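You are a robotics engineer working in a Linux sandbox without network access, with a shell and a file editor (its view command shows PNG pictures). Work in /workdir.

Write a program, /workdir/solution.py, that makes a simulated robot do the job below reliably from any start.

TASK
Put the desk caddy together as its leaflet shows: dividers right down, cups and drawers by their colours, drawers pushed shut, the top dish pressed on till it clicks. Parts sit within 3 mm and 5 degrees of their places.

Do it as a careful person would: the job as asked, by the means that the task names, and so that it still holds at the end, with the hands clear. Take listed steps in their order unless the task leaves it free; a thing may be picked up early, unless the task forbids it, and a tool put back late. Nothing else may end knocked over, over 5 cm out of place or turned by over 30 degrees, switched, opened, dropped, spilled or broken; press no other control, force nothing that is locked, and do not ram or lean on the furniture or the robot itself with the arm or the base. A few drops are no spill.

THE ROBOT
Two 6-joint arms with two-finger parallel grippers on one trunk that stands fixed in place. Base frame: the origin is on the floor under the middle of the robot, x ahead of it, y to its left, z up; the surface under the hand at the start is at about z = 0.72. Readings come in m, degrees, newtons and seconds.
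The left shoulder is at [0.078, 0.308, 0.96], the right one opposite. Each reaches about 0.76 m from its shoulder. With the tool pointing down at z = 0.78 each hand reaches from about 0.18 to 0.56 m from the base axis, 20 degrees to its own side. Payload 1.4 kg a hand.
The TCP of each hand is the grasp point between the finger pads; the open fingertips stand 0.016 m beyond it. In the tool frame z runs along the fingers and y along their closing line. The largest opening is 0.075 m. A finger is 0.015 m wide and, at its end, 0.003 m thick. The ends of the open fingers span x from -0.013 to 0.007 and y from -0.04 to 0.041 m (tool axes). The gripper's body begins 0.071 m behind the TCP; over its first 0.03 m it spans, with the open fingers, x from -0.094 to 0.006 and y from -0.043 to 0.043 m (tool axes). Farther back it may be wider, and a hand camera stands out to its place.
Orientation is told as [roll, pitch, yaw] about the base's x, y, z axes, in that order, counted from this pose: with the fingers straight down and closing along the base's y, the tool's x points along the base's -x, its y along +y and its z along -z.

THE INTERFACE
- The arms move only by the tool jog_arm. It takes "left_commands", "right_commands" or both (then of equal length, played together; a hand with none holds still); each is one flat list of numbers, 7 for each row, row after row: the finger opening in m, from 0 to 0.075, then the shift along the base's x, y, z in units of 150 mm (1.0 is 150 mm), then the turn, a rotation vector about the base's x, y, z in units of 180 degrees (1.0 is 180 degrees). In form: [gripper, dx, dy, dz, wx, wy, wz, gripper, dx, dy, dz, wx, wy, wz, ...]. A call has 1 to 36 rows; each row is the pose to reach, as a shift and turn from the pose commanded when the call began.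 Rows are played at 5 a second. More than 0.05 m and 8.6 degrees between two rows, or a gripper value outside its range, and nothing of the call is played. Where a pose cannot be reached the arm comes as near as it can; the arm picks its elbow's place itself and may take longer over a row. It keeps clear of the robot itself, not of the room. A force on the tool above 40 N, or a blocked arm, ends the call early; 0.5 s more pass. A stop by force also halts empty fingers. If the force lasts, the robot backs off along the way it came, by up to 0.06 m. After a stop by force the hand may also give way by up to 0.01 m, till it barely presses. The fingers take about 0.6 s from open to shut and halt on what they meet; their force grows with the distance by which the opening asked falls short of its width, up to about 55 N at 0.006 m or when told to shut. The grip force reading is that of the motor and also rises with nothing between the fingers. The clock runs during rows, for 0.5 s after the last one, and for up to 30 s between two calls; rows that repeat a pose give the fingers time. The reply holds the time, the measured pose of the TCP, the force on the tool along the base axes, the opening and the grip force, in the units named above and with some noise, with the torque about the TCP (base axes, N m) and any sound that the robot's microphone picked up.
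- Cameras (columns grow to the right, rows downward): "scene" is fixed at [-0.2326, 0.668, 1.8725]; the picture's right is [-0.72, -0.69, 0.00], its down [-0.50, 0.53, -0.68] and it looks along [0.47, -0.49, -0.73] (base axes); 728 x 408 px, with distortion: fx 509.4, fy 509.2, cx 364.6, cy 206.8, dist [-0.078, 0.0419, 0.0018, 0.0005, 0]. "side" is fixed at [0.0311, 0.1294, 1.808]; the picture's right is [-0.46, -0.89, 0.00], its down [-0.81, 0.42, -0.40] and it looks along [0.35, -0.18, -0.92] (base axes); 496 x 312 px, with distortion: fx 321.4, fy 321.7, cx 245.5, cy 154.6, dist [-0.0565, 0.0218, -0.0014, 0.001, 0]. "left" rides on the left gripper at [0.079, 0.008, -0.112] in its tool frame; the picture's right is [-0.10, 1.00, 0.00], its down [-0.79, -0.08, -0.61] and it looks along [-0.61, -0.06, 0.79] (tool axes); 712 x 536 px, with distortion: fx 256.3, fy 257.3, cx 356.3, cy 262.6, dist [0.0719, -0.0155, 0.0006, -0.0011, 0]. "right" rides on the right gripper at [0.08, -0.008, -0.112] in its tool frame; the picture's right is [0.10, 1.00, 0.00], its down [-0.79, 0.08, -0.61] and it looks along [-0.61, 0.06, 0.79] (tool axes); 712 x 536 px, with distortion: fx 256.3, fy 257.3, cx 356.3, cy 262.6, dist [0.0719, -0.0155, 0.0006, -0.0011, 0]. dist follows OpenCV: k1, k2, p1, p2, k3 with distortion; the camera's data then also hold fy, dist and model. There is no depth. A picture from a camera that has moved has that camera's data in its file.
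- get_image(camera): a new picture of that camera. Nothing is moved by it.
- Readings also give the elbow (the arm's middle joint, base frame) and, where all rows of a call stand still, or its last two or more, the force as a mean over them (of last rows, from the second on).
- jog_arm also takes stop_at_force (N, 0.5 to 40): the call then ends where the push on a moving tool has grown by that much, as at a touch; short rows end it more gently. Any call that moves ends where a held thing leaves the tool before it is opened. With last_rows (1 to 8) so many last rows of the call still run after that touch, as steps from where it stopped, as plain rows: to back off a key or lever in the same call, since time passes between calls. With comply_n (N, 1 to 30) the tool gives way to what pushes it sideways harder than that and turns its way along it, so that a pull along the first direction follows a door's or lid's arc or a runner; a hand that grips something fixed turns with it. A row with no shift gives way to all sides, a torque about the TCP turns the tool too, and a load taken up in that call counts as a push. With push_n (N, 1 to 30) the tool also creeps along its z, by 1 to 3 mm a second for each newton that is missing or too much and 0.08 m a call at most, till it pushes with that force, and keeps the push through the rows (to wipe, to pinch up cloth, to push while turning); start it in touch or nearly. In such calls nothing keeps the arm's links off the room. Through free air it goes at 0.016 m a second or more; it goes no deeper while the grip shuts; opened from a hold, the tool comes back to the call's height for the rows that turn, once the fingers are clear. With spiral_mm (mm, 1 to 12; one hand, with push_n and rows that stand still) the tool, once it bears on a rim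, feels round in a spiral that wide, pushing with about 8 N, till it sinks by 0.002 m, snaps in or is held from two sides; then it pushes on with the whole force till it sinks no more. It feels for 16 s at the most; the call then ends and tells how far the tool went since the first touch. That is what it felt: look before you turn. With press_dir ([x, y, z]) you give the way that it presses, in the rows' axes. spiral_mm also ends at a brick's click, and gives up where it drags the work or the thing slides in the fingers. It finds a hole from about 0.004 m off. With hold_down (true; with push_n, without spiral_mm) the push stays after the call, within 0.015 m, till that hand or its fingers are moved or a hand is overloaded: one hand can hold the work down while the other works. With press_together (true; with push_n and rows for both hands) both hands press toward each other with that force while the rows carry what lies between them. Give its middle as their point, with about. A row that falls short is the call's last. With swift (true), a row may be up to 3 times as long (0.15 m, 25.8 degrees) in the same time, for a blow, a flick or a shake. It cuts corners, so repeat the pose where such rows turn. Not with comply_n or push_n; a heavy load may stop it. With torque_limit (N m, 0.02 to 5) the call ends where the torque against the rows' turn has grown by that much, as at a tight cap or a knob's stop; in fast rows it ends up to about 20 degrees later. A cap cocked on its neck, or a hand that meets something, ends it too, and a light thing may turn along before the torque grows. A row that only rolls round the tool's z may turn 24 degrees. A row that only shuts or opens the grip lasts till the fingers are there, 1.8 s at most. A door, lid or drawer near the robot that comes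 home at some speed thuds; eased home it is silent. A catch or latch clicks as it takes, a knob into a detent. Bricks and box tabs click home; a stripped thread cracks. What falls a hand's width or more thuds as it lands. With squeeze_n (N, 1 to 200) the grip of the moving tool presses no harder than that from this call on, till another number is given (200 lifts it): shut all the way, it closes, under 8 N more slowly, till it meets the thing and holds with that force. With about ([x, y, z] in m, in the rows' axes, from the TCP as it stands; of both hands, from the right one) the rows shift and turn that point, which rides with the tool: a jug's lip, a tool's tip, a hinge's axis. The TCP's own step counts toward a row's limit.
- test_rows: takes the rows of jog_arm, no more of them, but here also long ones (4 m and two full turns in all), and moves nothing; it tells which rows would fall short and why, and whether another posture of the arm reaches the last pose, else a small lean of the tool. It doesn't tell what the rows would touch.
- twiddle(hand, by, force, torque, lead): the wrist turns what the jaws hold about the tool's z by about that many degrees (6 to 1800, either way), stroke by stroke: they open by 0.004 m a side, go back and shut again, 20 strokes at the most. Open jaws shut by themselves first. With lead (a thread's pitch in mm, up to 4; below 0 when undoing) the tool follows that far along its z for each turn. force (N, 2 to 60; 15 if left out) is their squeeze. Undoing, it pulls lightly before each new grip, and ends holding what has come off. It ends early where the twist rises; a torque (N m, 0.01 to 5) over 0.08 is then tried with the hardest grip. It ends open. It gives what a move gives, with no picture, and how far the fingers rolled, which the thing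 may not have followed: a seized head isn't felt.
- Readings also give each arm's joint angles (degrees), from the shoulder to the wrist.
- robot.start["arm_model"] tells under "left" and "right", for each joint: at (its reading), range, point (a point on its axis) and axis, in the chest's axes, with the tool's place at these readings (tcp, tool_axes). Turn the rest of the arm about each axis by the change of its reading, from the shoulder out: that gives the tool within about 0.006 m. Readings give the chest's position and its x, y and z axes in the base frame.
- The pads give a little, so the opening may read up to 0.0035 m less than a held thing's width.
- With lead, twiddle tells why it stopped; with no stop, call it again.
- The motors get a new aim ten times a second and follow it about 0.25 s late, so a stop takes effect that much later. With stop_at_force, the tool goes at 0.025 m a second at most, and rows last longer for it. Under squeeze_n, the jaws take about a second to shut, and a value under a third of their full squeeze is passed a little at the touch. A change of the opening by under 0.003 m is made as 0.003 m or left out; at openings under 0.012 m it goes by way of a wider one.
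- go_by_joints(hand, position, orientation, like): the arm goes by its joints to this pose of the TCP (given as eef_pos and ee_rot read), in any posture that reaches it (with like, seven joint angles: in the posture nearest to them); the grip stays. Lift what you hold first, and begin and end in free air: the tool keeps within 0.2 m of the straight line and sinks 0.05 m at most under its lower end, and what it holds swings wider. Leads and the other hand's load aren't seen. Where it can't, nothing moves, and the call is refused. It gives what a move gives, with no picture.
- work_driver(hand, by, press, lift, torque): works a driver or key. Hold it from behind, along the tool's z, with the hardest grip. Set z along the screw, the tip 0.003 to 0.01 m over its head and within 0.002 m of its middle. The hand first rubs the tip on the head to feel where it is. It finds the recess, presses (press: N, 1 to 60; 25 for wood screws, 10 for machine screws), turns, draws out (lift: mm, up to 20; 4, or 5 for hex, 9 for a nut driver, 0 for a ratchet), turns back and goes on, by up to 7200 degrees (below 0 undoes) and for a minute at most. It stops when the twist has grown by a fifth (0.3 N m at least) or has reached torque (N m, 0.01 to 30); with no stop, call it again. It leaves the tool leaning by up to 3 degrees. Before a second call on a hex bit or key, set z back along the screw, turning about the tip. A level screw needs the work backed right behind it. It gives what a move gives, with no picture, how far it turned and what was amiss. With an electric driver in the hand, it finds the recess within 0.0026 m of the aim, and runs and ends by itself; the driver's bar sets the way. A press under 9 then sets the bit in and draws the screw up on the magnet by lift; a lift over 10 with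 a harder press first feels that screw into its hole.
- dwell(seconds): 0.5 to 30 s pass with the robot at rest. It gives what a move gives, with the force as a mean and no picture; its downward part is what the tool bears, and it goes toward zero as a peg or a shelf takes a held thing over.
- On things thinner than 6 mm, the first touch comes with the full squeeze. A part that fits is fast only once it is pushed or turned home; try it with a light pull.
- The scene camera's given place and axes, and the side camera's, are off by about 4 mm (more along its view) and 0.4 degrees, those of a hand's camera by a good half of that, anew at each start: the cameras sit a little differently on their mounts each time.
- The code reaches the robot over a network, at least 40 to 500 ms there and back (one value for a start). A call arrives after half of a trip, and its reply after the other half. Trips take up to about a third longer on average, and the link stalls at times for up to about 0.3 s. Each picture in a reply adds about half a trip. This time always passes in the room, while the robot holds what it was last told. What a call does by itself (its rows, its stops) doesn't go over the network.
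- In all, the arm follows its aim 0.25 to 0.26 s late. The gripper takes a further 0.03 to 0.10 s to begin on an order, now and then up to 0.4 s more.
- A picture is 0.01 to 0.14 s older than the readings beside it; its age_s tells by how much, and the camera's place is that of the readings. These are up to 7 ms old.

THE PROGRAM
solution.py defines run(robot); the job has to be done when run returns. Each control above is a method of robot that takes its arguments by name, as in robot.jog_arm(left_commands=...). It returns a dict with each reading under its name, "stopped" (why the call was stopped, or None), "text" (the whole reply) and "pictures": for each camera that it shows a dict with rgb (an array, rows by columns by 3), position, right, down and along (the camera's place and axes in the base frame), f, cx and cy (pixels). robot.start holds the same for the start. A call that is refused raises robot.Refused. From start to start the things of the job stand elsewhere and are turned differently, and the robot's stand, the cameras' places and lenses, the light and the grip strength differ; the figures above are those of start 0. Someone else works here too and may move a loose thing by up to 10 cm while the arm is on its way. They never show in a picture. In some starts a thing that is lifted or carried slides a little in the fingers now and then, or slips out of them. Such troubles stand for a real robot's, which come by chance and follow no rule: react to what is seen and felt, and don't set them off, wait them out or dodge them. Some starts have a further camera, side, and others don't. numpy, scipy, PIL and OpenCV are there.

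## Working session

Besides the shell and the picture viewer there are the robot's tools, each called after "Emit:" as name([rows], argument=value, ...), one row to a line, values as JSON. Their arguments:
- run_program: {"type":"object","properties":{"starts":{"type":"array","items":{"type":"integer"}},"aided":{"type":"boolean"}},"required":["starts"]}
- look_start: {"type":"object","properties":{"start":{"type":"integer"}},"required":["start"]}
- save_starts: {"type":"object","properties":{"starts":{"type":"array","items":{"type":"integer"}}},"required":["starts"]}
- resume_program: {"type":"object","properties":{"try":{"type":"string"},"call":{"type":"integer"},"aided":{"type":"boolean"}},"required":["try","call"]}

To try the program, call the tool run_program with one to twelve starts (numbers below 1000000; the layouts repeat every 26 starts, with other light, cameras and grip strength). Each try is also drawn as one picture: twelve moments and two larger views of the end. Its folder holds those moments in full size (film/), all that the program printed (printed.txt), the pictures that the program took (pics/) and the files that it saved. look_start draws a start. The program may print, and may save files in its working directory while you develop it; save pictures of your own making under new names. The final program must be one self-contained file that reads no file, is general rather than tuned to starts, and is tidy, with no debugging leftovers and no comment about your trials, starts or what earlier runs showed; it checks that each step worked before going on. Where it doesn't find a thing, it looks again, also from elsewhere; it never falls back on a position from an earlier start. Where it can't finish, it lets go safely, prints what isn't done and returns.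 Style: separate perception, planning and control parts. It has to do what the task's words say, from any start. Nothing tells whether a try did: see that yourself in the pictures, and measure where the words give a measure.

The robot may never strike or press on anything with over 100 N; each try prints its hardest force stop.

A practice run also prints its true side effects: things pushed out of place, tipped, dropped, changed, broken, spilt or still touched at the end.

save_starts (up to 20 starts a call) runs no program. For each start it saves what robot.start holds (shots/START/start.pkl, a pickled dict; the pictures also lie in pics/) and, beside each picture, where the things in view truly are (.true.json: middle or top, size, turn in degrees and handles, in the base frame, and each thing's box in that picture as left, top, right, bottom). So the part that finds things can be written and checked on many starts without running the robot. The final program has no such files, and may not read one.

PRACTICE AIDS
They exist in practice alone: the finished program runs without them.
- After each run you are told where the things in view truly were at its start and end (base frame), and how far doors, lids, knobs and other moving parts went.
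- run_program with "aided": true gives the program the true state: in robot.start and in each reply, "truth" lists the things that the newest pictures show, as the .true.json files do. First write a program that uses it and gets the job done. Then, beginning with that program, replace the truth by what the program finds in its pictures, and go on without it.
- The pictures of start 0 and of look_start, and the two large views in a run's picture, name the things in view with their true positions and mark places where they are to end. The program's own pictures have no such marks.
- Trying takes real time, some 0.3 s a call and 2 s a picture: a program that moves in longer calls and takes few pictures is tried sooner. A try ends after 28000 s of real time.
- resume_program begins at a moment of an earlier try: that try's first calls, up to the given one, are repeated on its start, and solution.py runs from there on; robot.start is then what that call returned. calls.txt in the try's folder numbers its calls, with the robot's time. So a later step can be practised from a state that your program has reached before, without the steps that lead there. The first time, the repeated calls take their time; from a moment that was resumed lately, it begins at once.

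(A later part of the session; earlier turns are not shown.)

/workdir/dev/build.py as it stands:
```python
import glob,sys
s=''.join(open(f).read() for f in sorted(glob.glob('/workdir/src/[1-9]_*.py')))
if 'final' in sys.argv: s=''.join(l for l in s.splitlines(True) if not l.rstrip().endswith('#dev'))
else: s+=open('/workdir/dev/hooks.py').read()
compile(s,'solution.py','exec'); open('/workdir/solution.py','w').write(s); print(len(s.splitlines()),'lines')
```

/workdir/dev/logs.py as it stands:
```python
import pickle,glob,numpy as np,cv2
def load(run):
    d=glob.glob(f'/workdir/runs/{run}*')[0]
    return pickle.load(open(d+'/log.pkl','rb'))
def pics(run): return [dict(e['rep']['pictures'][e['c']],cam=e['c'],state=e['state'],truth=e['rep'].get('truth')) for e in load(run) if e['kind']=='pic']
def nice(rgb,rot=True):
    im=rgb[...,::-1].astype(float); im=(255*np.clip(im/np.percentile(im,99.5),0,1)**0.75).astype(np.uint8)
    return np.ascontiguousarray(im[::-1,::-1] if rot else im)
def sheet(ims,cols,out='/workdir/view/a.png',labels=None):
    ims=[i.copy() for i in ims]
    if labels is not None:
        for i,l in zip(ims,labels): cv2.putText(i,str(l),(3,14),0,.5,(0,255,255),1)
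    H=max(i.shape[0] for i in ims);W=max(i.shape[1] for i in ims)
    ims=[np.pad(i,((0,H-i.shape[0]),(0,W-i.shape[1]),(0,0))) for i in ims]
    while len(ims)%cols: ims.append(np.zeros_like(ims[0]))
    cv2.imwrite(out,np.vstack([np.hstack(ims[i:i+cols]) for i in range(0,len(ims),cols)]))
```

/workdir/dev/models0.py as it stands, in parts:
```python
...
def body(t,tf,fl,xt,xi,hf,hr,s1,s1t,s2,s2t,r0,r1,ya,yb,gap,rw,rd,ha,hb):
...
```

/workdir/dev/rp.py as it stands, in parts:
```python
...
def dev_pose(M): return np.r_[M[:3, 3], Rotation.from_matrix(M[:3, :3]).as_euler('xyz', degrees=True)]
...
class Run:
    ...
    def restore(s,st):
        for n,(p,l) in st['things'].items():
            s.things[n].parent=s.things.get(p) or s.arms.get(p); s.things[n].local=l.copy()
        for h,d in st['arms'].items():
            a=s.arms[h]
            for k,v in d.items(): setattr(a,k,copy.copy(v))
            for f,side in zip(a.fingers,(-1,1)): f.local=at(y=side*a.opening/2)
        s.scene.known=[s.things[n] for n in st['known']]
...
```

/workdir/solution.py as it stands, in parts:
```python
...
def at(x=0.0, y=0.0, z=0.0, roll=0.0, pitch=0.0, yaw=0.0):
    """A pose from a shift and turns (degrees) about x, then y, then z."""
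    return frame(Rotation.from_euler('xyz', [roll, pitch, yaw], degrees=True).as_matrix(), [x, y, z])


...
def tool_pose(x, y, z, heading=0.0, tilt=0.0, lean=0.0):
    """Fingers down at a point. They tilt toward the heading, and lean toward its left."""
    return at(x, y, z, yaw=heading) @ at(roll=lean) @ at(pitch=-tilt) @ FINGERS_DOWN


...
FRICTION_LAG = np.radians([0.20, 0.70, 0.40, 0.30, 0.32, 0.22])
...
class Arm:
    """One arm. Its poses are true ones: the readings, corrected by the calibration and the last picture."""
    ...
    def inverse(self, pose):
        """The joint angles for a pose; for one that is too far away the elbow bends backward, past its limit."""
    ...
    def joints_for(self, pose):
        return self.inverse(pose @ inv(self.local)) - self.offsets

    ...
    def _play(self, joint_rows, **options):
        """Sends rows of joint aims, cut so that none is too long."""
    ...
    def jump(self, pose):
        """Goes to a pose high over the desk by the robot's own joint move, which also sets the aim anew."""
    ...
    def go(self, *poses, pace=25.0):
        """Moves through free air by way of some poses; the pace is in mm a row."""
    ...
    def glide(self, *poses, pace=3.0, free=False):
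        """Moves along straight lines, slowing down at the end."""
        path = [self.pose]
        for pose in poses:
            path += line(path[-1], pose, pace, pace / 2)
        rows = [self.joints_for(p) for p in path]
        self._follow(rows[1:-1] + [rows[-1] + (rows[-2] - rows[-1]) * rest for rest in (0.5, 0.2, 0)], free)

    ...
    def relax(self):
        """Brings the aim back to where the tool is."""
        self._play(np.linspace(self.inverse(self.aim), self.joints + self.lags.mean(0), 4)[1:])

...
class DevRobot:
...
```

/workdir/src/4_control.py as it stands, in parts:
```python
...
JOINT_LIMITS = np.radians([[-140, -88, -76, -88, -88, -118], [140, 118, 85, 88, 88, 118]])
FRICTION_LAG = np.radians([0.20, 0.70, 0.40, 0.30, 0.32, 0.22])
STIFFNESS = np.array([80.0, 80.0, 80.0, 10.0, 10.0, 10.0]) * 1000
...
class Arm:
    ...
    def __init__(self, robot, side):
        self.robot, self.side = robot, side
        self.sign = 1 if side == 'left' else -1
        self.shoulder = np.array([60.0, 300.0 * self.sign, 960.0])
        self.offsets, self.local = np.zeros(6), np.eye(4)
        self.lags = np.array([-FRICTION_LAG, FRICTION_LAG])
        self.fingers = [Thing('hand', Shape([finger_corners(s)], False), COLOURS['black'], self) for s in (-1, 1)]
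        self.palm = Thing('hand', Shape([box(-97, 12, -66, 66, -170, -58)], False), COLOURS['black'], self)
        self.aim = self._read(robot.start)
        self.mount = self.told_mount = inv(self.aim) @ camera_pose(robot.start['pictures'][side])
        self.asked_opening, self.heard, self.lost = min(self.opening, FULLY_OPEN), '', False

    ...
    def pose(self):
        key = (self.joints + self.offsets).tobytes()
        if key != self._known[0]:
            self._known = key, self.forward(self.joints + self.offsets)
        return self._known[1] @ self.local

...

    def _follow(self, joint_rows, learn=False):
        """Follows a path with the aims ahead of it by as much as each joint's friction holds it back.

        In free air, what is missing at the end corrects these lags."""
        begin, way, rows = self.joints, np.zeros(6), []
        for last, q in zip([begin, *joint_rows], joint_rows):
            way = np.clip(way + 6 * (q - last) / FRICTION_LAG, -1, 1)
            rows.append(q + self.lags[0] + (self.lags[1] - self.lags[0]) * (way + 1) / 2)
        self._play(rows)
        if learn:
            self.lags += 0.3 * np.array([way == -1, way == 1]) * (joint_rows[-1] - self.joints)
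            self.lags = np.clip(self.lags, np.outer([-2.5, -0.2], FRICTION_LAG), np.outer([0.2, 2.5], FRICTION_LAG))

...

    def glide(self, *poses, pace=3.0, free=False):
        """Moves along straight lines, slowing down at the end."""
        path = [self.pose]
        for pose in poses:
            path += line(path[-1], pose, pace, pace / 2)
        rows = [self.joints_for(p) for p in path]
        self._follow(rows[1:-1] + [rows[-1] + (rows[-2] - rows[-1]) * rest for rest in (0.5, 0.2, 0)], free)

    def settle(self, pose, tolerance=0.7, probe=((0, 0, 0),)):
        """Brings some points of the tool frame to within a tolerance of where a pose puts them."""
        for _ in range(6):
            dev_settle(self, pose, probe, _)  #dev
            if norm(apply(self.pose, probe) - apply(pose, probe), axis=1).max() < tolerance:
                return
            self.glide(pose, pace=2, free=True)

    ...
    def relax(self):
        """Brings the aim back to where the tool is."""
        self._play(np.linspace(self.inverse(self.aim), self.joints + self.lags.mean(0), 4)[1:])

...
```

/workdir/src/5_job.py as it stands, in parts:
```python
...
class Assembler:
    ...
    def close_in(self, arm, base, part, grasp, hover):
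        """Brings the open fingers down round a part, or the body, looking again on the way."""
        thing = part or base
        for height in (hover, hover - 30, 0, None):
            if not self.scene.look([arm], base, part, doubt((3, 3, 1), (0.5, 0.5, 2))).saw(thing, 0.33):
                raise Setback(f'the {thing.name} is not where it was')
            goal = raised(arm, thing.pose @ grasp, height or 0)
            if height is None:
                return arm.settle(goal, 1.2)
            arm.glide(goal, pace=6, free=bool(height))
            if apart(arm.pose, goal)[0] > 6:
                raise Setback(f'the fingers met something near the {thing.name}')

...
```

```bash
cd /workdir/dev; cat > t25.py <<'EOF'
exec(open('/workdir/dev/rp.py').read())
r=Run('017_start5')
for l in r.looks:
    if l['kind']!='look' or len(l['pics'])<2 or l['call']>172: continue
    P=[]
    for st in(l['before']['state'],l['after']):
        r.restore(st); P.append({h:inv(r.kit.body.pose)@a.pose for h,a in r.arms.items()})
    print(l['call'],*[np.r_[(P[1][h]-P[0][h])[:3,3],dev_pose(inv(P[0][h])@P[1][h])[3:]] for h in('right','left')], (np.degrees(r.arms['right'].lags)*100).round().astype(int).tolist() if l['call'] in(85,119,170) else '')
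EOF
python3 t25.py; grep " way " ../runs/017_start5/dev.txt | sed -n 1,22p
```

```text
85 [-0.12 -0.27 -1.21  0.02  0.27  0.1 ] [-0.02  1.02 -0.42 -0.05  0.35 -0.02] [[-19, -69, -67, -39, -26, -27], [13, 64, 36, 42, 32, 22]]
88 [-0.04  0.09  0.52  0.03  0.13 -0.16] [-0.16  0.12  0.29  0.05  0.03  0.  ] 
92 [-0.84 -0.28  0.39  0.15  0.06 -0.1 ] [ 0.06 -0.02 -0.08 -0.01 -0.01 -0.04] 
105 [-0.44  0.3  -0.13  0.    0.01  0.12] [-0.89  0.33  0.14  0.15  0.03  0.09] 
108 [ 0.04 -0.14  0.01 -0.1  -0.01 -0.02] [ 0.02 -0.01  0.03 -0.01  0.01  0.01] 
111 [-0.5  -0.59 -0.97 -0.1   0.    0.06] [-0.01 -0.26 -0.05 -0.06 -0.03  0.05] 
119 [ 0.22  0.2   0.89  0.15 -0.01 -0.02] [ 0.15  0.09  0.04 -0.02  0.02 -0.03] [[-16, -63, -68, -4, -21, -26], [6, 75, 9, 27, 53, 14]]
132 [1.22 0.9  0.2  0.   0.03 0.13] [ 0.15 -0.06 -0.28  0.01  0.04  0.01] 
136 [-0.04 -0.21  0.29  0.01  0.05  0.01] [ 0.02 -0.15  0.   -0.02 -0.01 -0.01] 
139 [-0.78 -0.53  0.01  0.01  0.02 -0.08] [-0.23 -0.1  -0.01  0.01 -0.03  0.06] 
142 [-0.35 -0.05 -1.55 -0.12 -0.05  0.03] [-0.02  0.04  0.07  0.01  0.01 -0.02] 
150 [ 0.26 -0.28  0.07  0.06  0.01 -0.07] [ 0.21 -0.04 -0.15 -0.05 -0.   -0.02] 
161 [ 0.56  0.76  1.49  0.09 -0.05  0.05] [0.04 0.05 0.33 0.03 0.01 0.02] 
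164 [-0.34 -0.    0.11 -0.01  0.05 -0.01] [-0.08  0.    0.1   0.03 -0.    0.  ] 
167 [-0.55 -0.77 -1.43 -0.14  0.   -0.05] [ 0.14 -0.11 -0.09 -0.05 -0.02  0.01] 
170 [ 0.03  0.65  0.8   0.14 -0.04 -0.01] [-0.16  0.09  0.2   0.06  0.01 -0.04] [[-18, -109, -27, -10, -17, -21], [5, 66, 19, 9, 49, 17]]
    settle 1.0 1.4 1.0 1.2 0.6[97 184s]   way [ 1.6  0.  55. ] [ 0.2 -2.3 -0.9 -0.4  0.2  0.2]
[98 186s]   way [-0.8  0.  53. ] [-0.1  0.3  0.4  0.1  0.   0. ]
[99 187s]   way [-1.  0. 50.] [-0.8  0.8  1.4  0.3  0.3  0.2]
[100 188s]   way [-1.2  0.  47. ] [-0.6  1.4  0.3  0.5  0.3  0.1]
[101 190s]   way [-1.   0.  42.3] [-1.5  1.5  2.7  0.3  0.3  0.2]
[102 192s]   way [-0.7  0.  37.7] [-0.8  1.8  5.3  0.5  0.3  0.1]
    settle 2.7 1.0 1.1 3.0 1.9 2.4[126 224s]   way [ 1.6  0.  55. ] [ 0.9 -0.3  0.1  0.  -0.1  0.3]
[127 226s]   way [-0.8  0.  53. ] [ 2.3  0.3 -0.6 -0.2 -0.3  0.2]
[128 227s]   way [-1.  0. 50.] [ 1.6  0.4  2.4 -0.1 -0.3  0.2]
[129 229s]   way [-1.2  0.  47. ] [ 1.4  0.8  4.2  0.2 -0.3  0. ]
[133 236s]   way [-1.   0.  42.3] [ 2.2 -0.5  7.7  0.  -0.5 -0.4]
    settle 1.7 1.9 1.0 0.7[154 263s]   way [ 1.6  0.  55. ] [ 0.7 -1.8 -2.  -0.1  0.1  0.1]
[155 265s]   way [-0.8  0.  53. ] [ 1.2 -0.8 -1.5 -0.2 -0.2  0.2]
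[156 266s]   way [-1.  0. 50.] [ 0.6 -0.   1.7 -0.1  0.   0.2]
[157 267s]   way [-1.2  0.  47. ] [ 1.1  0.1  3.3 -0.1 -0.  -0.1]
[158 269s]   way [-1.   0.  42.3] [ 0.8  0.5  7.4  0.1 -0.1 -0.2]
    settle 1.5 1.7 0.8[173 289s]   way [ 1.6  0.  55. ] [ 0.  -1.7 -1.2 -0.5 -0.   0.1]
[174 290s]   way [-0.8  0.  53. ] [ 0.8 -1.2 -0.  -0.2 -0.3  0.2]
[175 292s]   way [-1.  0. 50.] [ 0.5  0.3  0.9 -0.1  0.  -0.1]
[176 293s]   way [-1.2  0.  47. ] [-0.8  0.4  2.7  0.1  0.1 -0.1]
[177 295s]   way [-1.   0.  42.3] [-0.6  0.8  0.6  0.1  0.3 -0.1]
[178 296s]   way [-0.7  0.  37.7] [-0.9  0.4  2.4  0.1  0.5 -0.1]
```

```bash
cd /workdir/dev; cat > exp1.py <<'EOF'
def run(robot):
    R = DevRobot(robot); out = []; rng = np.random.default_rng(1); arm = Arm(R, 'right'); last = {}
    globals()['dev_reply'] = lambda a, r: last.update(r=r)
    base = tool_pose(480, -230, 880, 90, 18); F = FRICTION_LAG
    arm.jump(at(z=60) @ base); arm.go(base); arm.relax(); q0 = arm.inverse(arm.aim)
    def rec(kind, T): out.append((kind, (arm.pose - T)[:3, 3], dev_pose(inv(T) @ arm.pose)[3:], np.degrees(arm.joints - arm.joints_for(T)), last['r']['right_ft_force'], last['r']['right_torque']))
    for n, eps in ((1, 1e-5), (6, 1e-5), (1, 3e-4), (1, 2e-3), (6, 2e-3)):
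        for i in range(10): arm._play([q0 + eps * (-1) ** i * np.array([1, 0, 0, 0, 0, 0])] * n); rec(f'tiny {n} {eps}', base)
    def targets():
        for i in range(10):
            T = at(*rng.uniform(-10, 10, 3)) @ base; arm.go(at(*rng.uniform(-20, 20, 2), 40) @ T, at(z=20) @ T); yield T
    for gain in (1.0, 0.6):
        arm.lags = np.array([-F, F]) * gain
        for T in targets():
            arm.glide(T, pace=4); rec(f'glide {gain}', T); arm.glide(T, pace=2); rec(f'again {gain}', T); T = at(z=-4) @ T; arm.glide(T, pace=2); rec(f'step {gain}', T)
    arm.lags = np.array([-F, F]); lag = F.copy()
    for T in targets():
        q = arm.joints_for(T); d = q - arm.joints_for(at(z=8) @ T); s = np.where(abs(d) > 1e-3, np.sign(d), 1); d = s * np.maximum(abs(d), np.radians([.2, .3, .4, .4, .3, .3]))
        for k in range(2):
            up = q - d - s * F; arm._play(list(np.linspace(arm.inverse(arm.aim), up, 4)[1:]) + list(np.linspace(up, q + s * lag, 9)[1:])); rec(f'peck {k}', T); lag += 0.3 * s * (q - arm.joints)
    for T in targets():
        q = arm.joints_for(T); P = np.linspace(arm.joints, q, 9)[1:]
        arm._play([p + 1.3 * F * (-1) ** i for i, p in enumerate(P)] + [q + 0.9 * F, q - 0.5 * F, q]); rec('shake', T)
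    pickle.dump(out, open('exp.pkl', 'wb'))
EOF
python3 build.py; cat exp1.py >> ../solution.py; cat > t24.py <<'EOF'
exec(open('/workdir/dev/off.py').read())
for f in sorted(glob.glob(f'/workdir/runs/{sys.argv[1]}_*/exp.pkl')):
    o=pickle.load(open(f,'rb'))
    for kind in dict.fromkeys(e[0] for e in o):
        E=[np.array([e[k] for e in o if e[0]==kind])[1:] for k in range(1,6)]
        print(f'{kind:14}','mean',E[0].mean(0),'sd',E[0].std(0),'rot',E[1].std(0),'q',E[2].std(0),'F',E[3].std(0).round(1))
EOF
```

```text
1378 lines
```

Emit:
run_program(starts=[5], aided=true)

```text
start 5: the program ran to its end; ended at 314 s after 183 calls; force stops 0; side effects: none; picture: runs/018_start5/film.png
truly, at the start (base frame, m): caddy body middle [0.513, -0.043, 0.77], turned -96.0 degrees; low long divider middle [0.584, -0.296, 0.751], turned -87.0 degrees; tall long divider middle [0.634, -0.293, 0.759], turned -87.0 degrees; sloped cross divider middle [0.49, -0.267, 0.762], turned -87.0 degrees; sloped cross divider middle [0.494, -0.336, 0.762], turned -87.0 degrees; blue pen cup middle [0.38, -0.263, 0.773], turned -87.0 degrees; pink clip cup middle [0.385, -0.353, 0.761], turned -87.0 degrees; red caddy drawer middle [0.394, 0.261, 0.737], turned -92.0 degrees; yellow caddy drawer middle [0.392, 0.175, 0.737], turned -92.0 degrees; green caddy drawer middle [0.549, 0.256, 0.737], turned -92.0 degrees; caddy top dish middle [0.55, 0.17, 0.735], turned -92.0 degrees; caddy drawers tray middle [0.469, 0.215, 0.725], turned -92.0 degrees; caddy dividers tray middle [0.504, -0.301, 0.729], turned -87.0 degrees
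truly, at the end (base frame, m): caddy body middle [0.513, -0.043, 0.77], turned -96.0 degrees; low long divider middle [0.584, -0.296, 0.751], turned -87.0 degrees; tall long divider middle [0.634, -0.293, 0.759], turned -87.0 degrees; sloped cross divider middle [0.49, -0.267, 0.762], turned -87.0 degrees; sloped cross divider middle [0.494, -0.336, 0.762], turned -87.0 degrees; blue pen cup middle [0.38, -0.263, 0.773], turned -87.0 degrees; pink clip cup middle [0.385, -0.353, 0.761], turned -87.0 degrees; red caddy drawer middle [0.394, 0.261, 0.737], turned -92.0 degrees; yellow caddy drawer middle [0.392, 0.175, 0.737], turned -92.0 degrees; green caddy drawer middle [0.549, 0.256, 0.737], turned -92.0 degrees; caddy top dish middle [0.55, 0.17, 0.735], turned -92.0 degrees; caddy dividers tray middle [0.504, -0.301, 0.729], turned -87.0 degrees; caddy drawers tray middle [0.469, 0.215, 0.725], turned -92.0 degrees; desk caddy leaflet middle [0.831, -0.231, 0.853], turned -90.0 degrees; loose stack of plastic gloves middle [0.584, -0.548, 0.723], its own corners [[0.527, -0.481, 0.722], [0.524, -0.614, 0.723], [0.664, -0.604, 0.723], [0.644, -0.473, 0.722]], 100% lying open; pen middle [0.688, -0.565, 0.725], turned -84.0 degrees
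```

```bash
cd /workdir/dev; python3 t24.py 018
```

```text
tiny 1 1e-05   mean [ 0.19 -0.2  -0.99] sd [0.06 0.   0.06] rot [0.03 0.   0.  ] q [0.   0.03 0.04 0.04 0.   0.01] F [0.4 0.4 0.6]
tiny 6 1e-05   mean [ 0.41 -0.26 -0.77] sd [0.07 0.05 0.07] rot [0. 0. 0.] q [0.01 0.01 0.04 0.02 0.   0.01] F [0.5 0.6 0.6]
tiny 1 0.0003  mean [ 0.47 -0.4  -0.7 ] sd [0.05 0.14 0.08] rot [0. 0. 0.] q [0.02 0.01 0.03 0.02 0.   0.02] F [0.3 0.6 0.7]
tiny 1 0.002   mean [ 0.63 -0.68 -0.83] sd [0.13 0.49 0.09] rot [0.04 0.   0.04] q [0.07 0.05 0.06 0.05 0.01 0.06] F [0.6 0.3 0.5]
tiny 6 0.002   mean [ 0.59 -0.6  -0.78] sd [0.15 0.49 0.06] rot [0.02 0.   0.05] q [0.07 0.03 0.04 0.03 0.   0.04] F [0.6 0.6 0.7]
glide 1.0      mean [-0.65  0.17 -0.69] sd [0.29 0.72 0.56] rot [0.15 0.07 0.13] q [0.12 0.15 0.29 0.3  0.09 0.15] F [0.4 0.4 0.8]
again 1.0      mean [-0.5  -0.38 -0.62] sd [0.74 0.56 0.85] rot [0.15 0.08 0.15] q [0.06 0.11 0.24 0.25 0.08 0.11] F [1.3 0.3 0.6]
step 1.0       mean [-0.93  0.32 -0.85] sd [0.49 0.85 0.89] rot [0.12 0.06 0.14] q [0.12 0.08 0.17 0.13 0.07 0.13] F [0.5 0.5 0.4]
glide 0.6      mean [-0.12  0.58  1.35] sd [0.48 0.76 0.97] rot [0.12 0.05 0.11] q [0.11 0.11 0.2  0.19 0.04 0.17] F [0.8 0.3 0.4]
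again 0.6      mean [-0.2   0.41  0.69] sd [0.52 0.58 0.75] rot [0.11 0.07 0.11] q [0.1  0.04 0.17 0.15 0.06 0.16] F [1.  0.5 0.4]
step 0.6       mean [-0.04  0.51  1.37] sd [0.49 0.37 0.83] rot [0.09 0.05 0.13] q [0.07 0.07 0.21 0.18 0.04 0.16] F [0.7 0.4 0.6]
peck 0         mean [-0.05  0.03 -0.08] sd [0.91 0.54 1.09] rot [0.23 0.07 0.16] q [0.08 0.17 0.29 0.23 0.1  0.11] F [1.2 0.4 0.6]
peck 1         mean [-0.17  0.39 -0.26] sd [0.89 0.54 1.03] rot [0.19 0.12 0.14] q [0.05 0.12 0.26 0.18 0.13 0.12] F [0.9 0.6 0.4]
shake          mean [ 0.13  0.29 -0.1 ] sd [0.53 0.59 0.92] rot [0.14 0.05 0.1 ] q [0.07 0.09 0.26 0.23 0.06 0.06] F [1.2 0.3 0.7]
```

```bash
cd /workdir; python3 - <<'EOF'
s=open('src/4_control.py').read()
a=s.index("    def _follow("); b=s.index("    def go(")
s=s[:a]+'''    def _follow(self, joint_rows):
        """Follows a path with the aims ahead of it by as much as each joint's friction holds it back."""
        lead, rows = self.inverse(self.aim) - self.joints, []
        for last, q in zip([self.joints, *joint_rows], joint_rows):
            lead = np.clip(lead + FRICTION_LAG * (q - last) / FRICTION_BUILD, -FRICTION_LAG, FRICTION_LAG)
            rows.append(q + lead)
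        self._play(rows)

'''+s[b:]
s=s.replace("\n        self.lags = np.array([-FRICTION_LAG, FRICTION_LAG])","")
s=s.replace("FRICTION_LAG = np.radians([0.20, 0.70, 0.40, 0.30, 0.32, 0.22])","FRICTION_LAG = np.radians([0.18, 0.62, 0.35, 0.26, 0.30, 0.20])\nFRICTION_BUILD = np.radians(0.15)")
s=s.replace("pace=3.0, free=False)","pace=3.0)").replace(" for rest in (0.5, 0.2, 0)], free)"," for rest in (0.5, 0.2, 0)])").replace(", free=True","").replace("self.joints + self.lags.mean(0)","self.joints")
open('src/4_control.py','w').write(s)
s=open('src/5_job.py').read().replace(", free=True","").replace(", free=bool(height)",""); open('src/5_job.py','w').write(s)
s=open('dev/hooks.py').read().replace("'lags', ",""); open('dev/hooks.py','w').write(s)
EOF
cd dev; cat > exp1.py <<'EOF'
def run(robot):
    global FRICTION_BUILD
    R = DevRobot(robot); out = []; arm = Arm(R, 'right'); last = {}
    globals()['dev_reply'] = lambda a, r: last.update(r=r)
    base = tool_pose(490, -70, 895, 90, 18)
    arm.jump(at(z=30) @ base)
    def rec(kind, T): out.append((kind, (arm.pose - T)[:3, 3], dev_pose(inv(T) @ arm.pose)[3:], np.degrees(arm.joints - arm.joints_for(T)), last['r']['right_ft_force'], last['r']['right_torque']))
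    for b in (0.07, 0.2, 0.6):
        FRICTION_BUILD = np.radians(b); rng = np.random.default_rng(1)
        for i in range(11):
            T = at(*rng.uniform(-10, 10, 3)) @ base; arm.go(at(*rng.uniform(-10, 10, 2), 25) @ T)
            arm.glide(T, pace=4); rec(f'glide {b}', T)
            for k in range(2): arm.glide(T, pace=2); rec(f'again{k} {b}', T)
            T = at(0, 5, -4) @ T; arm.glide(T, pace=2.5); rec(f'side {b}', T)
            for k in range(2): T = at(z=-4) @ T; arm.glide(T, pace=2.5); rec(f'step {b}', T)
    pickle.dump(out, open('exp.pkl', 'wb'))
EOF
python3 build.py; cat exp1.py >> ../solution.py; sed -i "s/,'F',E\[3\].std(0).round(1))/)/; s/,'rot',E\[1\].std(0)//" t24.py
```

```text
1373 lines
```

Emit:
run_program(starts=[5,1], aided=true)

```text
start 5: the program ran to its end; ended at 362 s after 232 calls; force stops 0; side effects: none; picture: runs/019_start5/film.png
truly, at the start (base frame, m): caddy body middle [0.513, -0.043, 0.77], turned -96.0 degrees; low long divider middle [0.584, -0.296, 0.751], turned -87.0 degrees; tall long divider middle [0.634, -0.293, 0.759], turned -87.0 degrees; sloped cross divider middle [0.49, -0.267, 0.762], turned -87.0 degrees; sloped cross divider middle [0.494, -0.336, 0.762], turned -87.0 degrees; blue pen cup middle [0.38, -0.263, 0.773], turned -87.0 degrees; pink clip cup middle [0.385, -0.353, 0.761], turned -87.0 degrees; red caddy drawer middle [0.394, 0.261, 0.737], turned -92.0 degrees; yellow caddy drawer middle [0.392, 0.175, 0.737], turned -92.0 degrees; green caddy drawer middle [0.549, 0.256, 0.737], turned -92.0 degrees; caddy top dish middle [0.55, 0.17, 0.735], turned -92.0 degrees; caddy drawers tray middle [0.469, 0.215, 0.725], turned -92.0 degrees; caddy dividers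 tray middle [0.504, -0.301, 0.729], turned -87.0 degrees
truly, at the end (base frame, m): caddy body middle [0.513, -0.043, 0.77], turned -96.0 degrees; low long divider middle [0.584, -0.296, 0.751], turned -87.0 degrees; tall long divider middle [0.634, -0.293, 0.759], turned -87.0 degrees; sloped cross divider middle [0.49, -0.267, 0.762], turned -87.0 degrees; sloped cross divider middle [0.494, -0.336, 0.762], turned -87.0 degrees; blue pen cup middle [0.38, -0.263, 0.773], turned -87.0 degrees; pink clip cup middle [0.385, -0.353, 0.761], turned -87.0 degrees; red caddy drawer middle [0.394, 0.261, 0.737], turned -92.0 degrees; yellow caddy drawer middle [0.392, 0.175, 0.737], turned -92.0 degrees; green caddy drawer middle [0.549, 0.256, 0.737], turned -92.0 degrees; caddy top dish middle [0.55, 0.17, 0.735], turned -92.0 degrees; caddy dividers tray middle [0.504, -0.301, 0.729], turned -87.0 degrees; caddy drawers tray middle [0.469, 0.215, 0.725], turned -92.0 degrees; desk caddy leaflet middle [0.831, -0.231, 0.853], turned -90.0 degrees

start 1: the program ran to its end; ended at 365 s after 232 calls; force stops 0; side effects: none; picture: runs/019_start1/film.png
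truly, at the start (base frame, m): caddy body middle [0.514, -0.027, 0.77], turned -94.0 degrees; low long divider middle [0.573, -0.285, 0.751], turned -77.0 degrees; tall long divider middle [0.622, -0.274, 0.759], turned -77.0 degrees; sloped cross divider middle [0.475, -0.272, 0.762], turned -77.0 degrees; sloped cross divider middle [0.491, -0.34, 0.762], turned -77.0 degrees; blue pen cup middle [0.366, -0.286, 0.773], turned -77.0 degrees; pink clip cup middle [0.386, -0.374, 0.761], turned -77.0 degrees; red caddy drawer middle [0.384, 0.287, 0.737], turned -90.0 degrees; yellow caddy drawer middle [0.384, 0.201, 0.737], turned -90.0 degrees; green caddy drawer middle [0.539, 0.287, 0.737], turned -90.0 degrees; caddy top dish middle [0.542, 0.201, 0.735], turned -90.0 degrees; caddy drawers tray middle [0.46, 0.244, 0.725], turned -90.0 degrees; caddy dividers tray middle [0.495, -0.303, 0.729], turned -77.0 degrees; loose stack of plastic gloves middle [0.584, -0.548, 0.723], its own corners [[0.527, -0.481, 0.722], [0.524, -0.614, 0.723], [0.664, -0.604, 0.723], [0.644, -0.473, 0.722]], 100% lying open
truly, at the end (base frame, m): caddy body middle [0.514, -0.027, 0.77], turned -94.0 degrees; low long divider middle [0.573, -0.285, 0.751], turned -77.0 degrees; tall long divider middle [0.622, -0.274, 0.759], turned -77.0 degrees; sloped cross divider middle [0.475, -0.272, 0.762], turned -77.0 degrees; sloped cross divider middle [0.491, -0.34, 0.762], turned -77.0 degrees; blue pen cup middle [0.366, -0.286, 0.773], turned -77.0 degrees; pink clip cup middle [0.386, -0.374, 0.761], turned -77.0 degrees; red caddy drawer middle [0.384, 0.287, 0.737], turned -90.0 degrees; yellow caddy drawer middle [0.384, 0.201, 0.737], turned -90.0 degrees; green caddy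 drawer middle [0.539, 0.287, 0.737], turned -90.0 degrees; caddy top dish middle [0.542, 0.201, 0.735], turned -90.0 degrees; caddy dividers tray middle [0.495, -0.303, 0.729], turned -77.0 degrees; caddy drawers tray middle [0.46, 0.244, 0.725], turned -90.0 degrees; desk caddy leaflet middle [0.808, -0.235, 0.853], turned -91.0 degrees
```

```bash
cd /workdir/dev; python3 t24.py 019
```

```text
glide 0.07     mean [-0.35 -0.46 -1.17] sd [0.45 1.04 1.65] q [0.12 0.35 0.52 0.42 0.12 0.24]
again0 0.07    mean [-0.6  -0.31 -1.65] sd [0.99 0.84 2.04] q [0.09 0.22 0.4  0.22 0.21 0.17]
again1 0.07    mean [ 0.14  0.24 -0.38] sd [1.1  0.62 1.57] q [0.08 0.16 0.44 0.25 0.14 0.13]
side 0.07      mean [ 0.72 -0.21  0.71] sd [1.03 0.93 1.5 ] q [0.08 0.34 0.63 0.36 0.18 0.15]
step 0.07      mean [ 0.14 -0.24 -0.18] sd [0.67 0.6  1.47] q [0.07 0.15 0.42 0.33 0.18 0.12]
glide 0.2      mean [-0.66 -0.47 -1.35] sd [0.82 0.76 1.07] q [0.1  0.38 0.72 0.55 0.18 0.24]
again0 0.2     mean [-0.59 -0.32 -1.24] sd [0.79 0.4  1.66] q [0.07 0.24 0.38 0.29 0.09 0.2 ]
again1 0.2     mean [-0.54 -0.47 -1.23] sd [0.56 0.47 1.94] q [0.05 0.17 0.37 0.32 0.1  0.17]
side 0.2       mean [ 0.52 -0.93  1.09] sd [1.32 0.86 2.09] q [0.09 0.26 0.68 0.46 0.18 0.17]
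step 0.2       mean [ 0.03 -0.25  0.15] sd [0.82 0.64 1.96] q [0.07 0.19 0.52 0.4  0.11 0.16]
glide 0.6      mean [-0.32 -0.07  0.33] sd [0.74 0.81 2.99] q [0.13 0.44 0.42 0.31 0.15 0.23]
again0 0.6     mean [-0.65 -0.51 -2.04] sd [0.63 0.64 1.54] q [0.1  0.18 0.34 0.2  0.14 0.18]
again1 0.6     mean [-0.06 -0.36 -0.59] sd [1.04 0.68 2.05] q [0.07 0.11 0.45 0.2  0.13 0.13]
side 0.6       mean [ 0.69 -1.54  1.61] sd [0.96 0.69 1.84] q [0.08 0.21 0.34 0.22 0.13 0.13]
step 0.6       mean [-0.01 -0.71 -0.07] sd [0.81 0.56 1.45] q [0.05 0.13 0.42 0.34 0.1  0.11]
glide 0.07     mean [-0.49 -0.44 -0.89] sd [0.84 0.49 1.73] q [0.09 0.22 0.47 0.31 0.16 0.16]
again0 0.07    mean [-0.56 -0.28 -0.93] sd [0.73 0.64 1.63] q [0.08 0.16 0.3  0.21 0.15 0.15]
again1 0.07    mean [-0.08 -0.06 -0.17] sd [0.98 0.65 1.55] q [0.07 0.17 0.36 0.21 0.13 0.09]
side 0.07      mean [ 0.96 -0.63  0.33] sd [0.94 0.59 1.26] q [0.07 0.24 0.43 0.31 0.09 0.11]
step 0.07      mean [-0.32 -0.57 -0.83] sd [0.77 0.58 1.7 ] q [0.06 0.12 0.45 0.31 0.14 0.12]
glide 0.2      mean [-0.29 -0.14 -1.55] sd [0.59 0.39 1.83] q [0.08 0.27 0.51 0.38 0.12 0.24]
again0 0.2     mean [-0.27 -0.36 -1.7 ] sd [0.7  0.51 1.71] q [0.06 0.2  0.34 0.21 0.09 0.21]
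again1 0.2     mean [-0.5  -0.53 -1.81] sd [0.75 0.41 1.73] q [0.06 0.14 0.35 0.21 0.09 0.17]
side 0.2       mean [ 1.31 -0.23  0.93] sd [1.17 0.81 2.33] q [0.07 0.38 0.45 0.33 0.12 0.16]
step 0.2       mean [ 0.23 -0.28 -1.06] sd [0.45 0.53 1.34] q [0.06 0.18 0.47 0.43 0.08 0.16]
glide 0.6      mean [-0.02 -0.3  -1.42] sd [1.04 1.45 2.77] q [0.2  0.21 0.47 0.31 0.14 0.26]
again0 0.6     mean [ 0.01 -0.11 -1.34] sd [0.72 0.46 2.12] q [0.08 0.14 0.34 0.22 0.08 0.14]
again1 0.6     mean [ 0.12 -0.2  -1.29] sd [0.39 0.5  1.91] q [0.04 0.14 0.32 0.25 0.06 0.13]
side 0.6       mean [ 1.04 -0.91  2.69] sd [0.74 0.7  1.83] q [0.06 0.16 0.35 0.23 0.06 0.12]
step 0.6       mean [ 0.13 -0.53 -0.68] sd [0.93 0.43 1.55] q [0.06 0.2  0.33 0.33 0.09 0.13]
```

```bash
cd /workdir; ls; ls dev; wc -l src/*; cat src/1_geometry.py src/2_product.py
```

```text
dev
pics
runs
shots
solution.py
src
start0
tools_summary.py
view
base0.py
base1.py
body005.pkl
build.py
bundle.py
cams005.pkl
drw005.pkl
edge0.py
exp1.py
geo.py
hooks.py
kin.py
logs.py
models0.py
mont.py
off.py
rp.py
sight.pkl
t1.py
t10.py
t11.py
t12.py
t13.py
t14.py
t15.py
t16.py
t2.py
t20.py
t21.py
t22.py
t23.py
t24.py
t25.py
t3.py
t4.py
t5.py
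t6.py
t7.py
t8.py
t9.py
tray005.pkl
  161 src/1_geometry.py
  101 src/2_product.py
  409 src/3_perception.py
  186 src/4_control.py
  462 src/5_job.py
 1319 total
"""Assembles the desk caddy: dividers, cups, drawers and top dish, in the leaflet's order.

Lengths are millimetres. A pose is a 4 x 4 matrix. The file has five parts:
geometry, the product, perception, arm control, and the planning of the job.
"""
import itertools
from collections import Counter
from dataclasses import dataclass

import cv2
import numpy as np
from numpy.linalg import inv, norm
from scipy.optimize import least_squares
from scipy.spatial import ConvexHull
from scipy.spatial.transform import Rotation

# ======================================================================== geometry

DESK = 720.0
FINGERS_DOWN = np.diag([-1.0, 1.0, -1.0, 1.0])


def frame(rotation, position):
    pose = np.eye(4)
    pose[:3, :3], pose[:3, 3] = rotation, position
    return pose


def at(x=0.0, y=0.0, z=0.0, roll=0.0, pitch=0.0, yaw=0.0):
    """A pose from a shift and turns (degrees) about x, then y, then z."""
    return frame(Rotation.from_euler('xyz', [roll, pitch, yaw], degrees=True).as_matrix(), [x, y, z])


def about(point, **turns):
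    """A turn about a point."""
    return at(*point, **turns) @ at(*-np.asarray(point, float))


def twist(vector):
    return frame(Rotation.from_rotvec(vector[3:]).as_matrix(), vector[:3])


def untwist(pose):
    return np.r_[pose[:3, 3], Rotation.from_matrix(pose[:3, :3]).as_rotvec()]


def apply(pose, points):
    return np.asarray(points, float) @ pose[:3, :3].T + pose[:3, 3]


def unit(vectors):
    return vectors / (norm(vectors, axis=-1, keepdims=True) + 1e-12)


def yaw_of(pose):
    return np.degrees(np.arctan2(pose[1, 0], pose[0, 0]))


def apart(a, b):
    """The distance and the angle (degrees) between two poses."""
    step = untwist(inv(a) @ b)
    return norm(step[:3]), np.degrees(norm(step[3:]))


def line(a, b, step=5.0, turn=2.0):
    """Poses along the straight way from a to b, without a."""
    distance, angle = apart(a, b)
    count = int(max(1, np.ceil(distance / step), np.ceil(angle / turn)))
    whole = untwist(inv(a) @ b)
    return [a @ twist(whole * (i + 1) / count) for i in range(count)]


def tool_pose(x, y, z, heading=0.0, tilt=0.0, lean=0.0):
    """Fingers down at a point. They tilt toward the heading, and lean toward its left."""
    return at(x, y, z, yaw=heading) @ at(roll=lean) @ at(pitch=-tilt) @ FINGERS_DOWN


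def prism(outline, axis, low, high):
    """The corners of a convex outline drawn out along an axis."""
    flat = np.array(outline, float)
    return np.vstack([np.insert(flat, axis, low, axis=1), np.insert(flat, axis, high, axis=1)])


def box(x0, x1, y0, y1, z0, z1):
    return prism([(x0, y0), (x1, y0), (x1, y1), (x0, y1)], 2, z0, z1)


class Shape:
    """A union of convex solids, with points sampled along its creases."""
    SPACING = 1.5

    def __init__(self, solids, creases=True):
        planes = [np.unique(ConvexHull(s).equations.round(6), axis=0) for s in solids]
        most = max(map(len, planes))
        self.planes = np.array([np.vstack([p] + [p[:1]] * (most - len(p))) for p in planes], np.float32)
        self.corners = np.vstack(solids)
        self.low, self.high = self.corners.min(0), self.corners.max(0)
        self.middle = (self.low + self.high) / 2
        if creases:
            self._sample_creases(solids)

    def _sample_creases(self, prisms):
        points, ways, ranks = [], [], []
        for corners in prisms:
            n = len(corners) // 2
            for i in range(n):
                j = (i + 1) % n
                for a, b in (corners[[i, j]], corners[[i + n, j + n]], corners[[i, i + n]]):
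                    count = int(norm(b - a) / self.SPACING)
                    points += [a + (b - a) * (k + 0.5) / count for k in range(count)]
                    ways += [unit(b - a)] * count
                    ranks += [k - count // 2 for k in range(count)]
        points, ways = np.array(points), np.array(ways)
        u = unit(np.cross(ways, [0.31, 0.52, 0.79]))
        v = np.cross(ways, u)
        filled = np.mean([self.contains(points + 0.1 * (np.cos(a) * u + np.sin(a) * v))
                          for a in np.linspace(0.05, 0.05 + 2 * np.pi, 24, endpoint=False)], axis=0)
        keep = np.zeros(len(points), bool)
        keep[np.unique(np.c_[points, ways ** 2].round(1), axis=0, return_index=True)[1]] = True
        keep &= filled < 0.43
        self.points, self.ways, self.ranks = points[keep], ways[keep], np.array(ranks)[keep]

    def contains(self, points):
        heights = np.tensordot(points, self.planes[..., :3], (1, 2)) + self.planes[..., 3]
        return (heights <= 0).all(2).any(1)

    def cast(self, origin, rays):
        """How far each ray goes before it meets the shape, and the normal there."""
        depth, normal = np.full(len(rays), np.inf), np.zeros((len(rays), 3))
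        a, b = (self.low - origin) / (rays + 1e-12), (self.high - origin) / (rays + 1e-12)
        near = np.flatnonzero(np.minimum(a, b).max(1) <= np.maximum(a, b).min(1))
        if len(near):
            slope = np.tensordot(rays[near].astype(np.float32), self.planes[..., :3], (1, 2)) + np.float32(1e-9)
            reach = -(self.planes[..., :3] @ origin + self.planes[..., 3]).astype(np.float32) / slope
            entries = np.where(slope < 0, reach, -np.inf)
            entry, leave = entries.max(2), np.where(slope > 0, reach, np.inf).min(2)
            entry[(entry > leave) | (entry < 0)] = np.inf
            rows, solid = np.arange(len(near)), entry.argmin(1)
            depth[near] = entry[rows, solid]
            normal[near] = self.planes[solid, entries[rows, solid].argmax(1), :3]
        return depth, normal


class Thing:
    """A rigid thing. Its pose is kept relative to what carries it: a tray, the body or a hand."""

    def __init__(self, name, shape, colour, parent=None, local=None):
        self.name, self.shape, self.colour = name, shape, np.array(colour, float)
        self.parent, self.local = parent, np.eye(4) if local is None else local

    @property
    def pose(self):
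        return self.local if self.parent is None else self.parent.pose @ self.local

    def put(self, pose, parent):
        self.parent, self.local = parent, pose if parent is None else inv(parent.pose) @ pose

    def moves_with(self, other):
        return other is self or other is self.parent or (
            isinstance(self.parent, Thing) and self.parent.moves_with(other))


# ======================================================================== the product
# Each thing has its origin in the middle of its underside, x to the right and y to the rear.

DESK_COLOUR = (1.0, 1.0, 1.0)
COLOURS = {'cream': (2.8, 2.7, 2.36), 'teal': (0.65, 1.0, 1.0), 'steel': (1.45, 1.6, 1.68),
           'grey': (1.68, 1.82, 1.88), 'blue': (0.6, 1.0, 1.6), 'pink': (1.55, 0.98, 1.08),
           'red': (1.55, 0.57, 0.51), 'yellow': (2.3, 1.8, 0.6), 'green': (0.81, 1.52, 0.96),
           'black': (0.92, 0.92, 0.9)}
FLOOR = 4.0
TOWER_X, BAY_X = -90.0, 28.5


def body_solids():
    solids = [box(-120, 120, -60, 60, 0, 4), box(-120, -117, -60, 60, 4, 100), box(-63, -60, -60, 60, 4, 100),
              box(-117, -63, 57, 60, 4, 100), box(-117, -63, -60, -57, 94, 100),
              box(-60, 117, -60, -57, 4, 42), box(-60, 117, 57, 60, 4, 78),
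              prism([(-60, 4), (60, 4), (60, 78), (-60, 42)], 0, 117, 120)]
    solids += [box(-117, -63, -60, 57, z, z + 3) for z in (31, 61, 91)]
    for (y, height), x, side in itertools.product(((-19, 44), (19, 60)), (-60, 113), (-1, 1)):
        solids.append(box(x, x + 4, y + 1.9 * side, y + 5 * side, 4, height))
    return solids


def long_divider_solids(height, slot_floor):
    solids = [box(-88, 88, -1.5, 1.5, 0, slot_floor),
              prism([(-27.5, slot_floor), (27.5, slot_floor), (27.5, height - 2), (25.5, height),
                     (-25.5, height), (-27.5, height - 2)], 1, -1.5, 1.5)]
    for s in (-1, 1):
        solids.append(prism([(88 * s, slot_floor), (31.5 * s, slot_floor), (31.5 * s, height - 2),
                             (33.5 * s, height), (88 * s, height)], 1, -1.5, 1.5))
    return solids


def cross_divider_solids():
    ys, feet = (-56.5, -21, -17, 17, 21, 56.5), (0, 27, 0, 36, 0)
    tops = [59 + y * 34 / 113 for y in ys]
    return [prism([(ys[i], z), (ys[i + 1], z), (ys[i + 1], tops[i + 1]), (ys[i], tops[i])], 0, -1.5, 1.5)
            for i, z in enumerate(feet)]


def ring(width, depth, inset, corner):
    """The outline of a rectangle whose corners are cut off."""
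    a, b, c = width / 2 - inset, depth / 2 - inset, max(corner - 0.6 * inset, 0.3)
    return [(c - a, -b), (a - c, -b), (a, c - b), (a, b - c), (a - c, b), (c - a, b), (-a, b - c), (-a, c - b)]


def tub_solids(width, depth, height, wall, corner, foot, taper):
    """An open box with rounded corners, on a foot that tapers."""
    outer, inner = ring(width, depth, 0, corner), ring(width, depth, wall, corner)
    base = np.vstack([np.insert(ring(width, depth, taper, corner), 2, 0, axis=1), np.insert(outer, 2, foot, axis=1)])
    return [base] + [prism([outer[i - 1], outer[i], inner[i], inner[i - 1]], 2, foot, height) for i in range(8)]


def drawer_solids():
    nose = np.vstack([prism([(-26.5, 0), (26.5, 0), (26.5, 26), (-26.5, 26)], 1, 54, 54)[:4],
                      prism([(-24.5, 2), (24.5, 2), (24.5, 24), (-24.5, 24)], 1, 57, 57)[:4]])
    return [box(-26.5, 26.5, -57, 54, 0, 3), box(-26.5, -23.5, -57, 54, 3, 26), box(23.5, 26.5, -57, 54, 3, 26),
            box(-23.5, 23.5, -57, -54, 3, 26), box(-9, 9, -71, -57, 8, 18), nose]


def holder_solids():
    solids = []
    for side in (-1, 1):
        solids += [box(-15, 15, y + 2 * side, y + 6.7 * side, 4, 18) for y in (80, 130)]
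        solids += [box(x + 2 * side, x + 6.7 * side, -27, 3, 4, 18) for x in (-35, 35)]
    return solids


def finger_corners(side):
    """A finger and a small margin, in tool axes, with its pad at y = 0."""
    sections = ((17.5, -5, 5), (0, -20, 9), (-20, -40, 16), (-40, -63, 25), (-62, -88, 30))
    return np.array([(x, y * side, z) for z, far, thick in sections for x in (far, 9) for y in (-1, thick)], float)


class Kit:
    """The caddy's parts, where they are packed, and where the leaflet puts them."""

    def __init__(self):
        tray = tub_solids(200, 330, 10.7, 2.5, 7, FLOOR, 0)
        self.body = Thing('body', Shape(body_solids()), COLOURS['cream'])
        self.dividers_tray = Thing('dividers tray', Shape(tray + holder_solids()), COLOURS['teal'])
        self.drawers_tray = Thing('drawers tray', Shape(tray), COLOURS['teal'])
        cross = Shape(cross_divider_solids())
        drawer = Shape(drawer_solids())
        right, left = self.dividers_tray, self.drawers_tray
        leaflet = (
            ('low long divider', Shape(long_divider_solids(54, 26)), 'steel', right, (0, 80), (BAY_X, -19, FLOOR)),
            ('tall long divider', Shape(long_divider_solids(70, 34)), 'steel', right, (0, 130), (BAY_X, 19, FLOOR)),
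            ('left cross divider', cross, 'steel', right, (-35, -12), (BAY_X - 29.5, 0, FLOOR)),
            ('right cross divider', cross, 'steel', right, (35, -12), (BAY_X + 29.5, 0, FLOOR)),
            ('blue cup', Shape(tub_solids(54, 34, 98, 2, 2.3, 6, 2)), 'blue', right, (-45, -122), (BAY_X, 38.7, FLOOR)),
            ('pink cup', Shape(tub_solids(54, 34, 74, 2, 2.3, 6, 2)), 'pink', right, (45, -122), (BAY_X, -38.7, FLOOR)),
            ('red drawer', drawer, 'red', left, (-43, -69.5), (TOWER_X, -0.5, 4)),
            ('yellow drawer', drawer, 'yellow', left, (43, -69.5), (TOWER_X, -0.5, 34)),
            ('green drawer', drawer, 'green', left, (-43, 85.5), (TOWER_X, -0.5, 64)),
            ('top dish', Shape(tub_solids(53, 113, 22, 2, 2.3, 3, 2)), 'grey', left, (43, 82), (TOWER_X, 0, 94)))
        self.parts = [Thing(name, shape, COLOURS[colour], tray, at(*packed, FLOOR))
                      for name, shape, colour, tray, packed, _ in leaflet]
        self.seats = {row[0]: at(*row[-1]) for row in leaflet}
```

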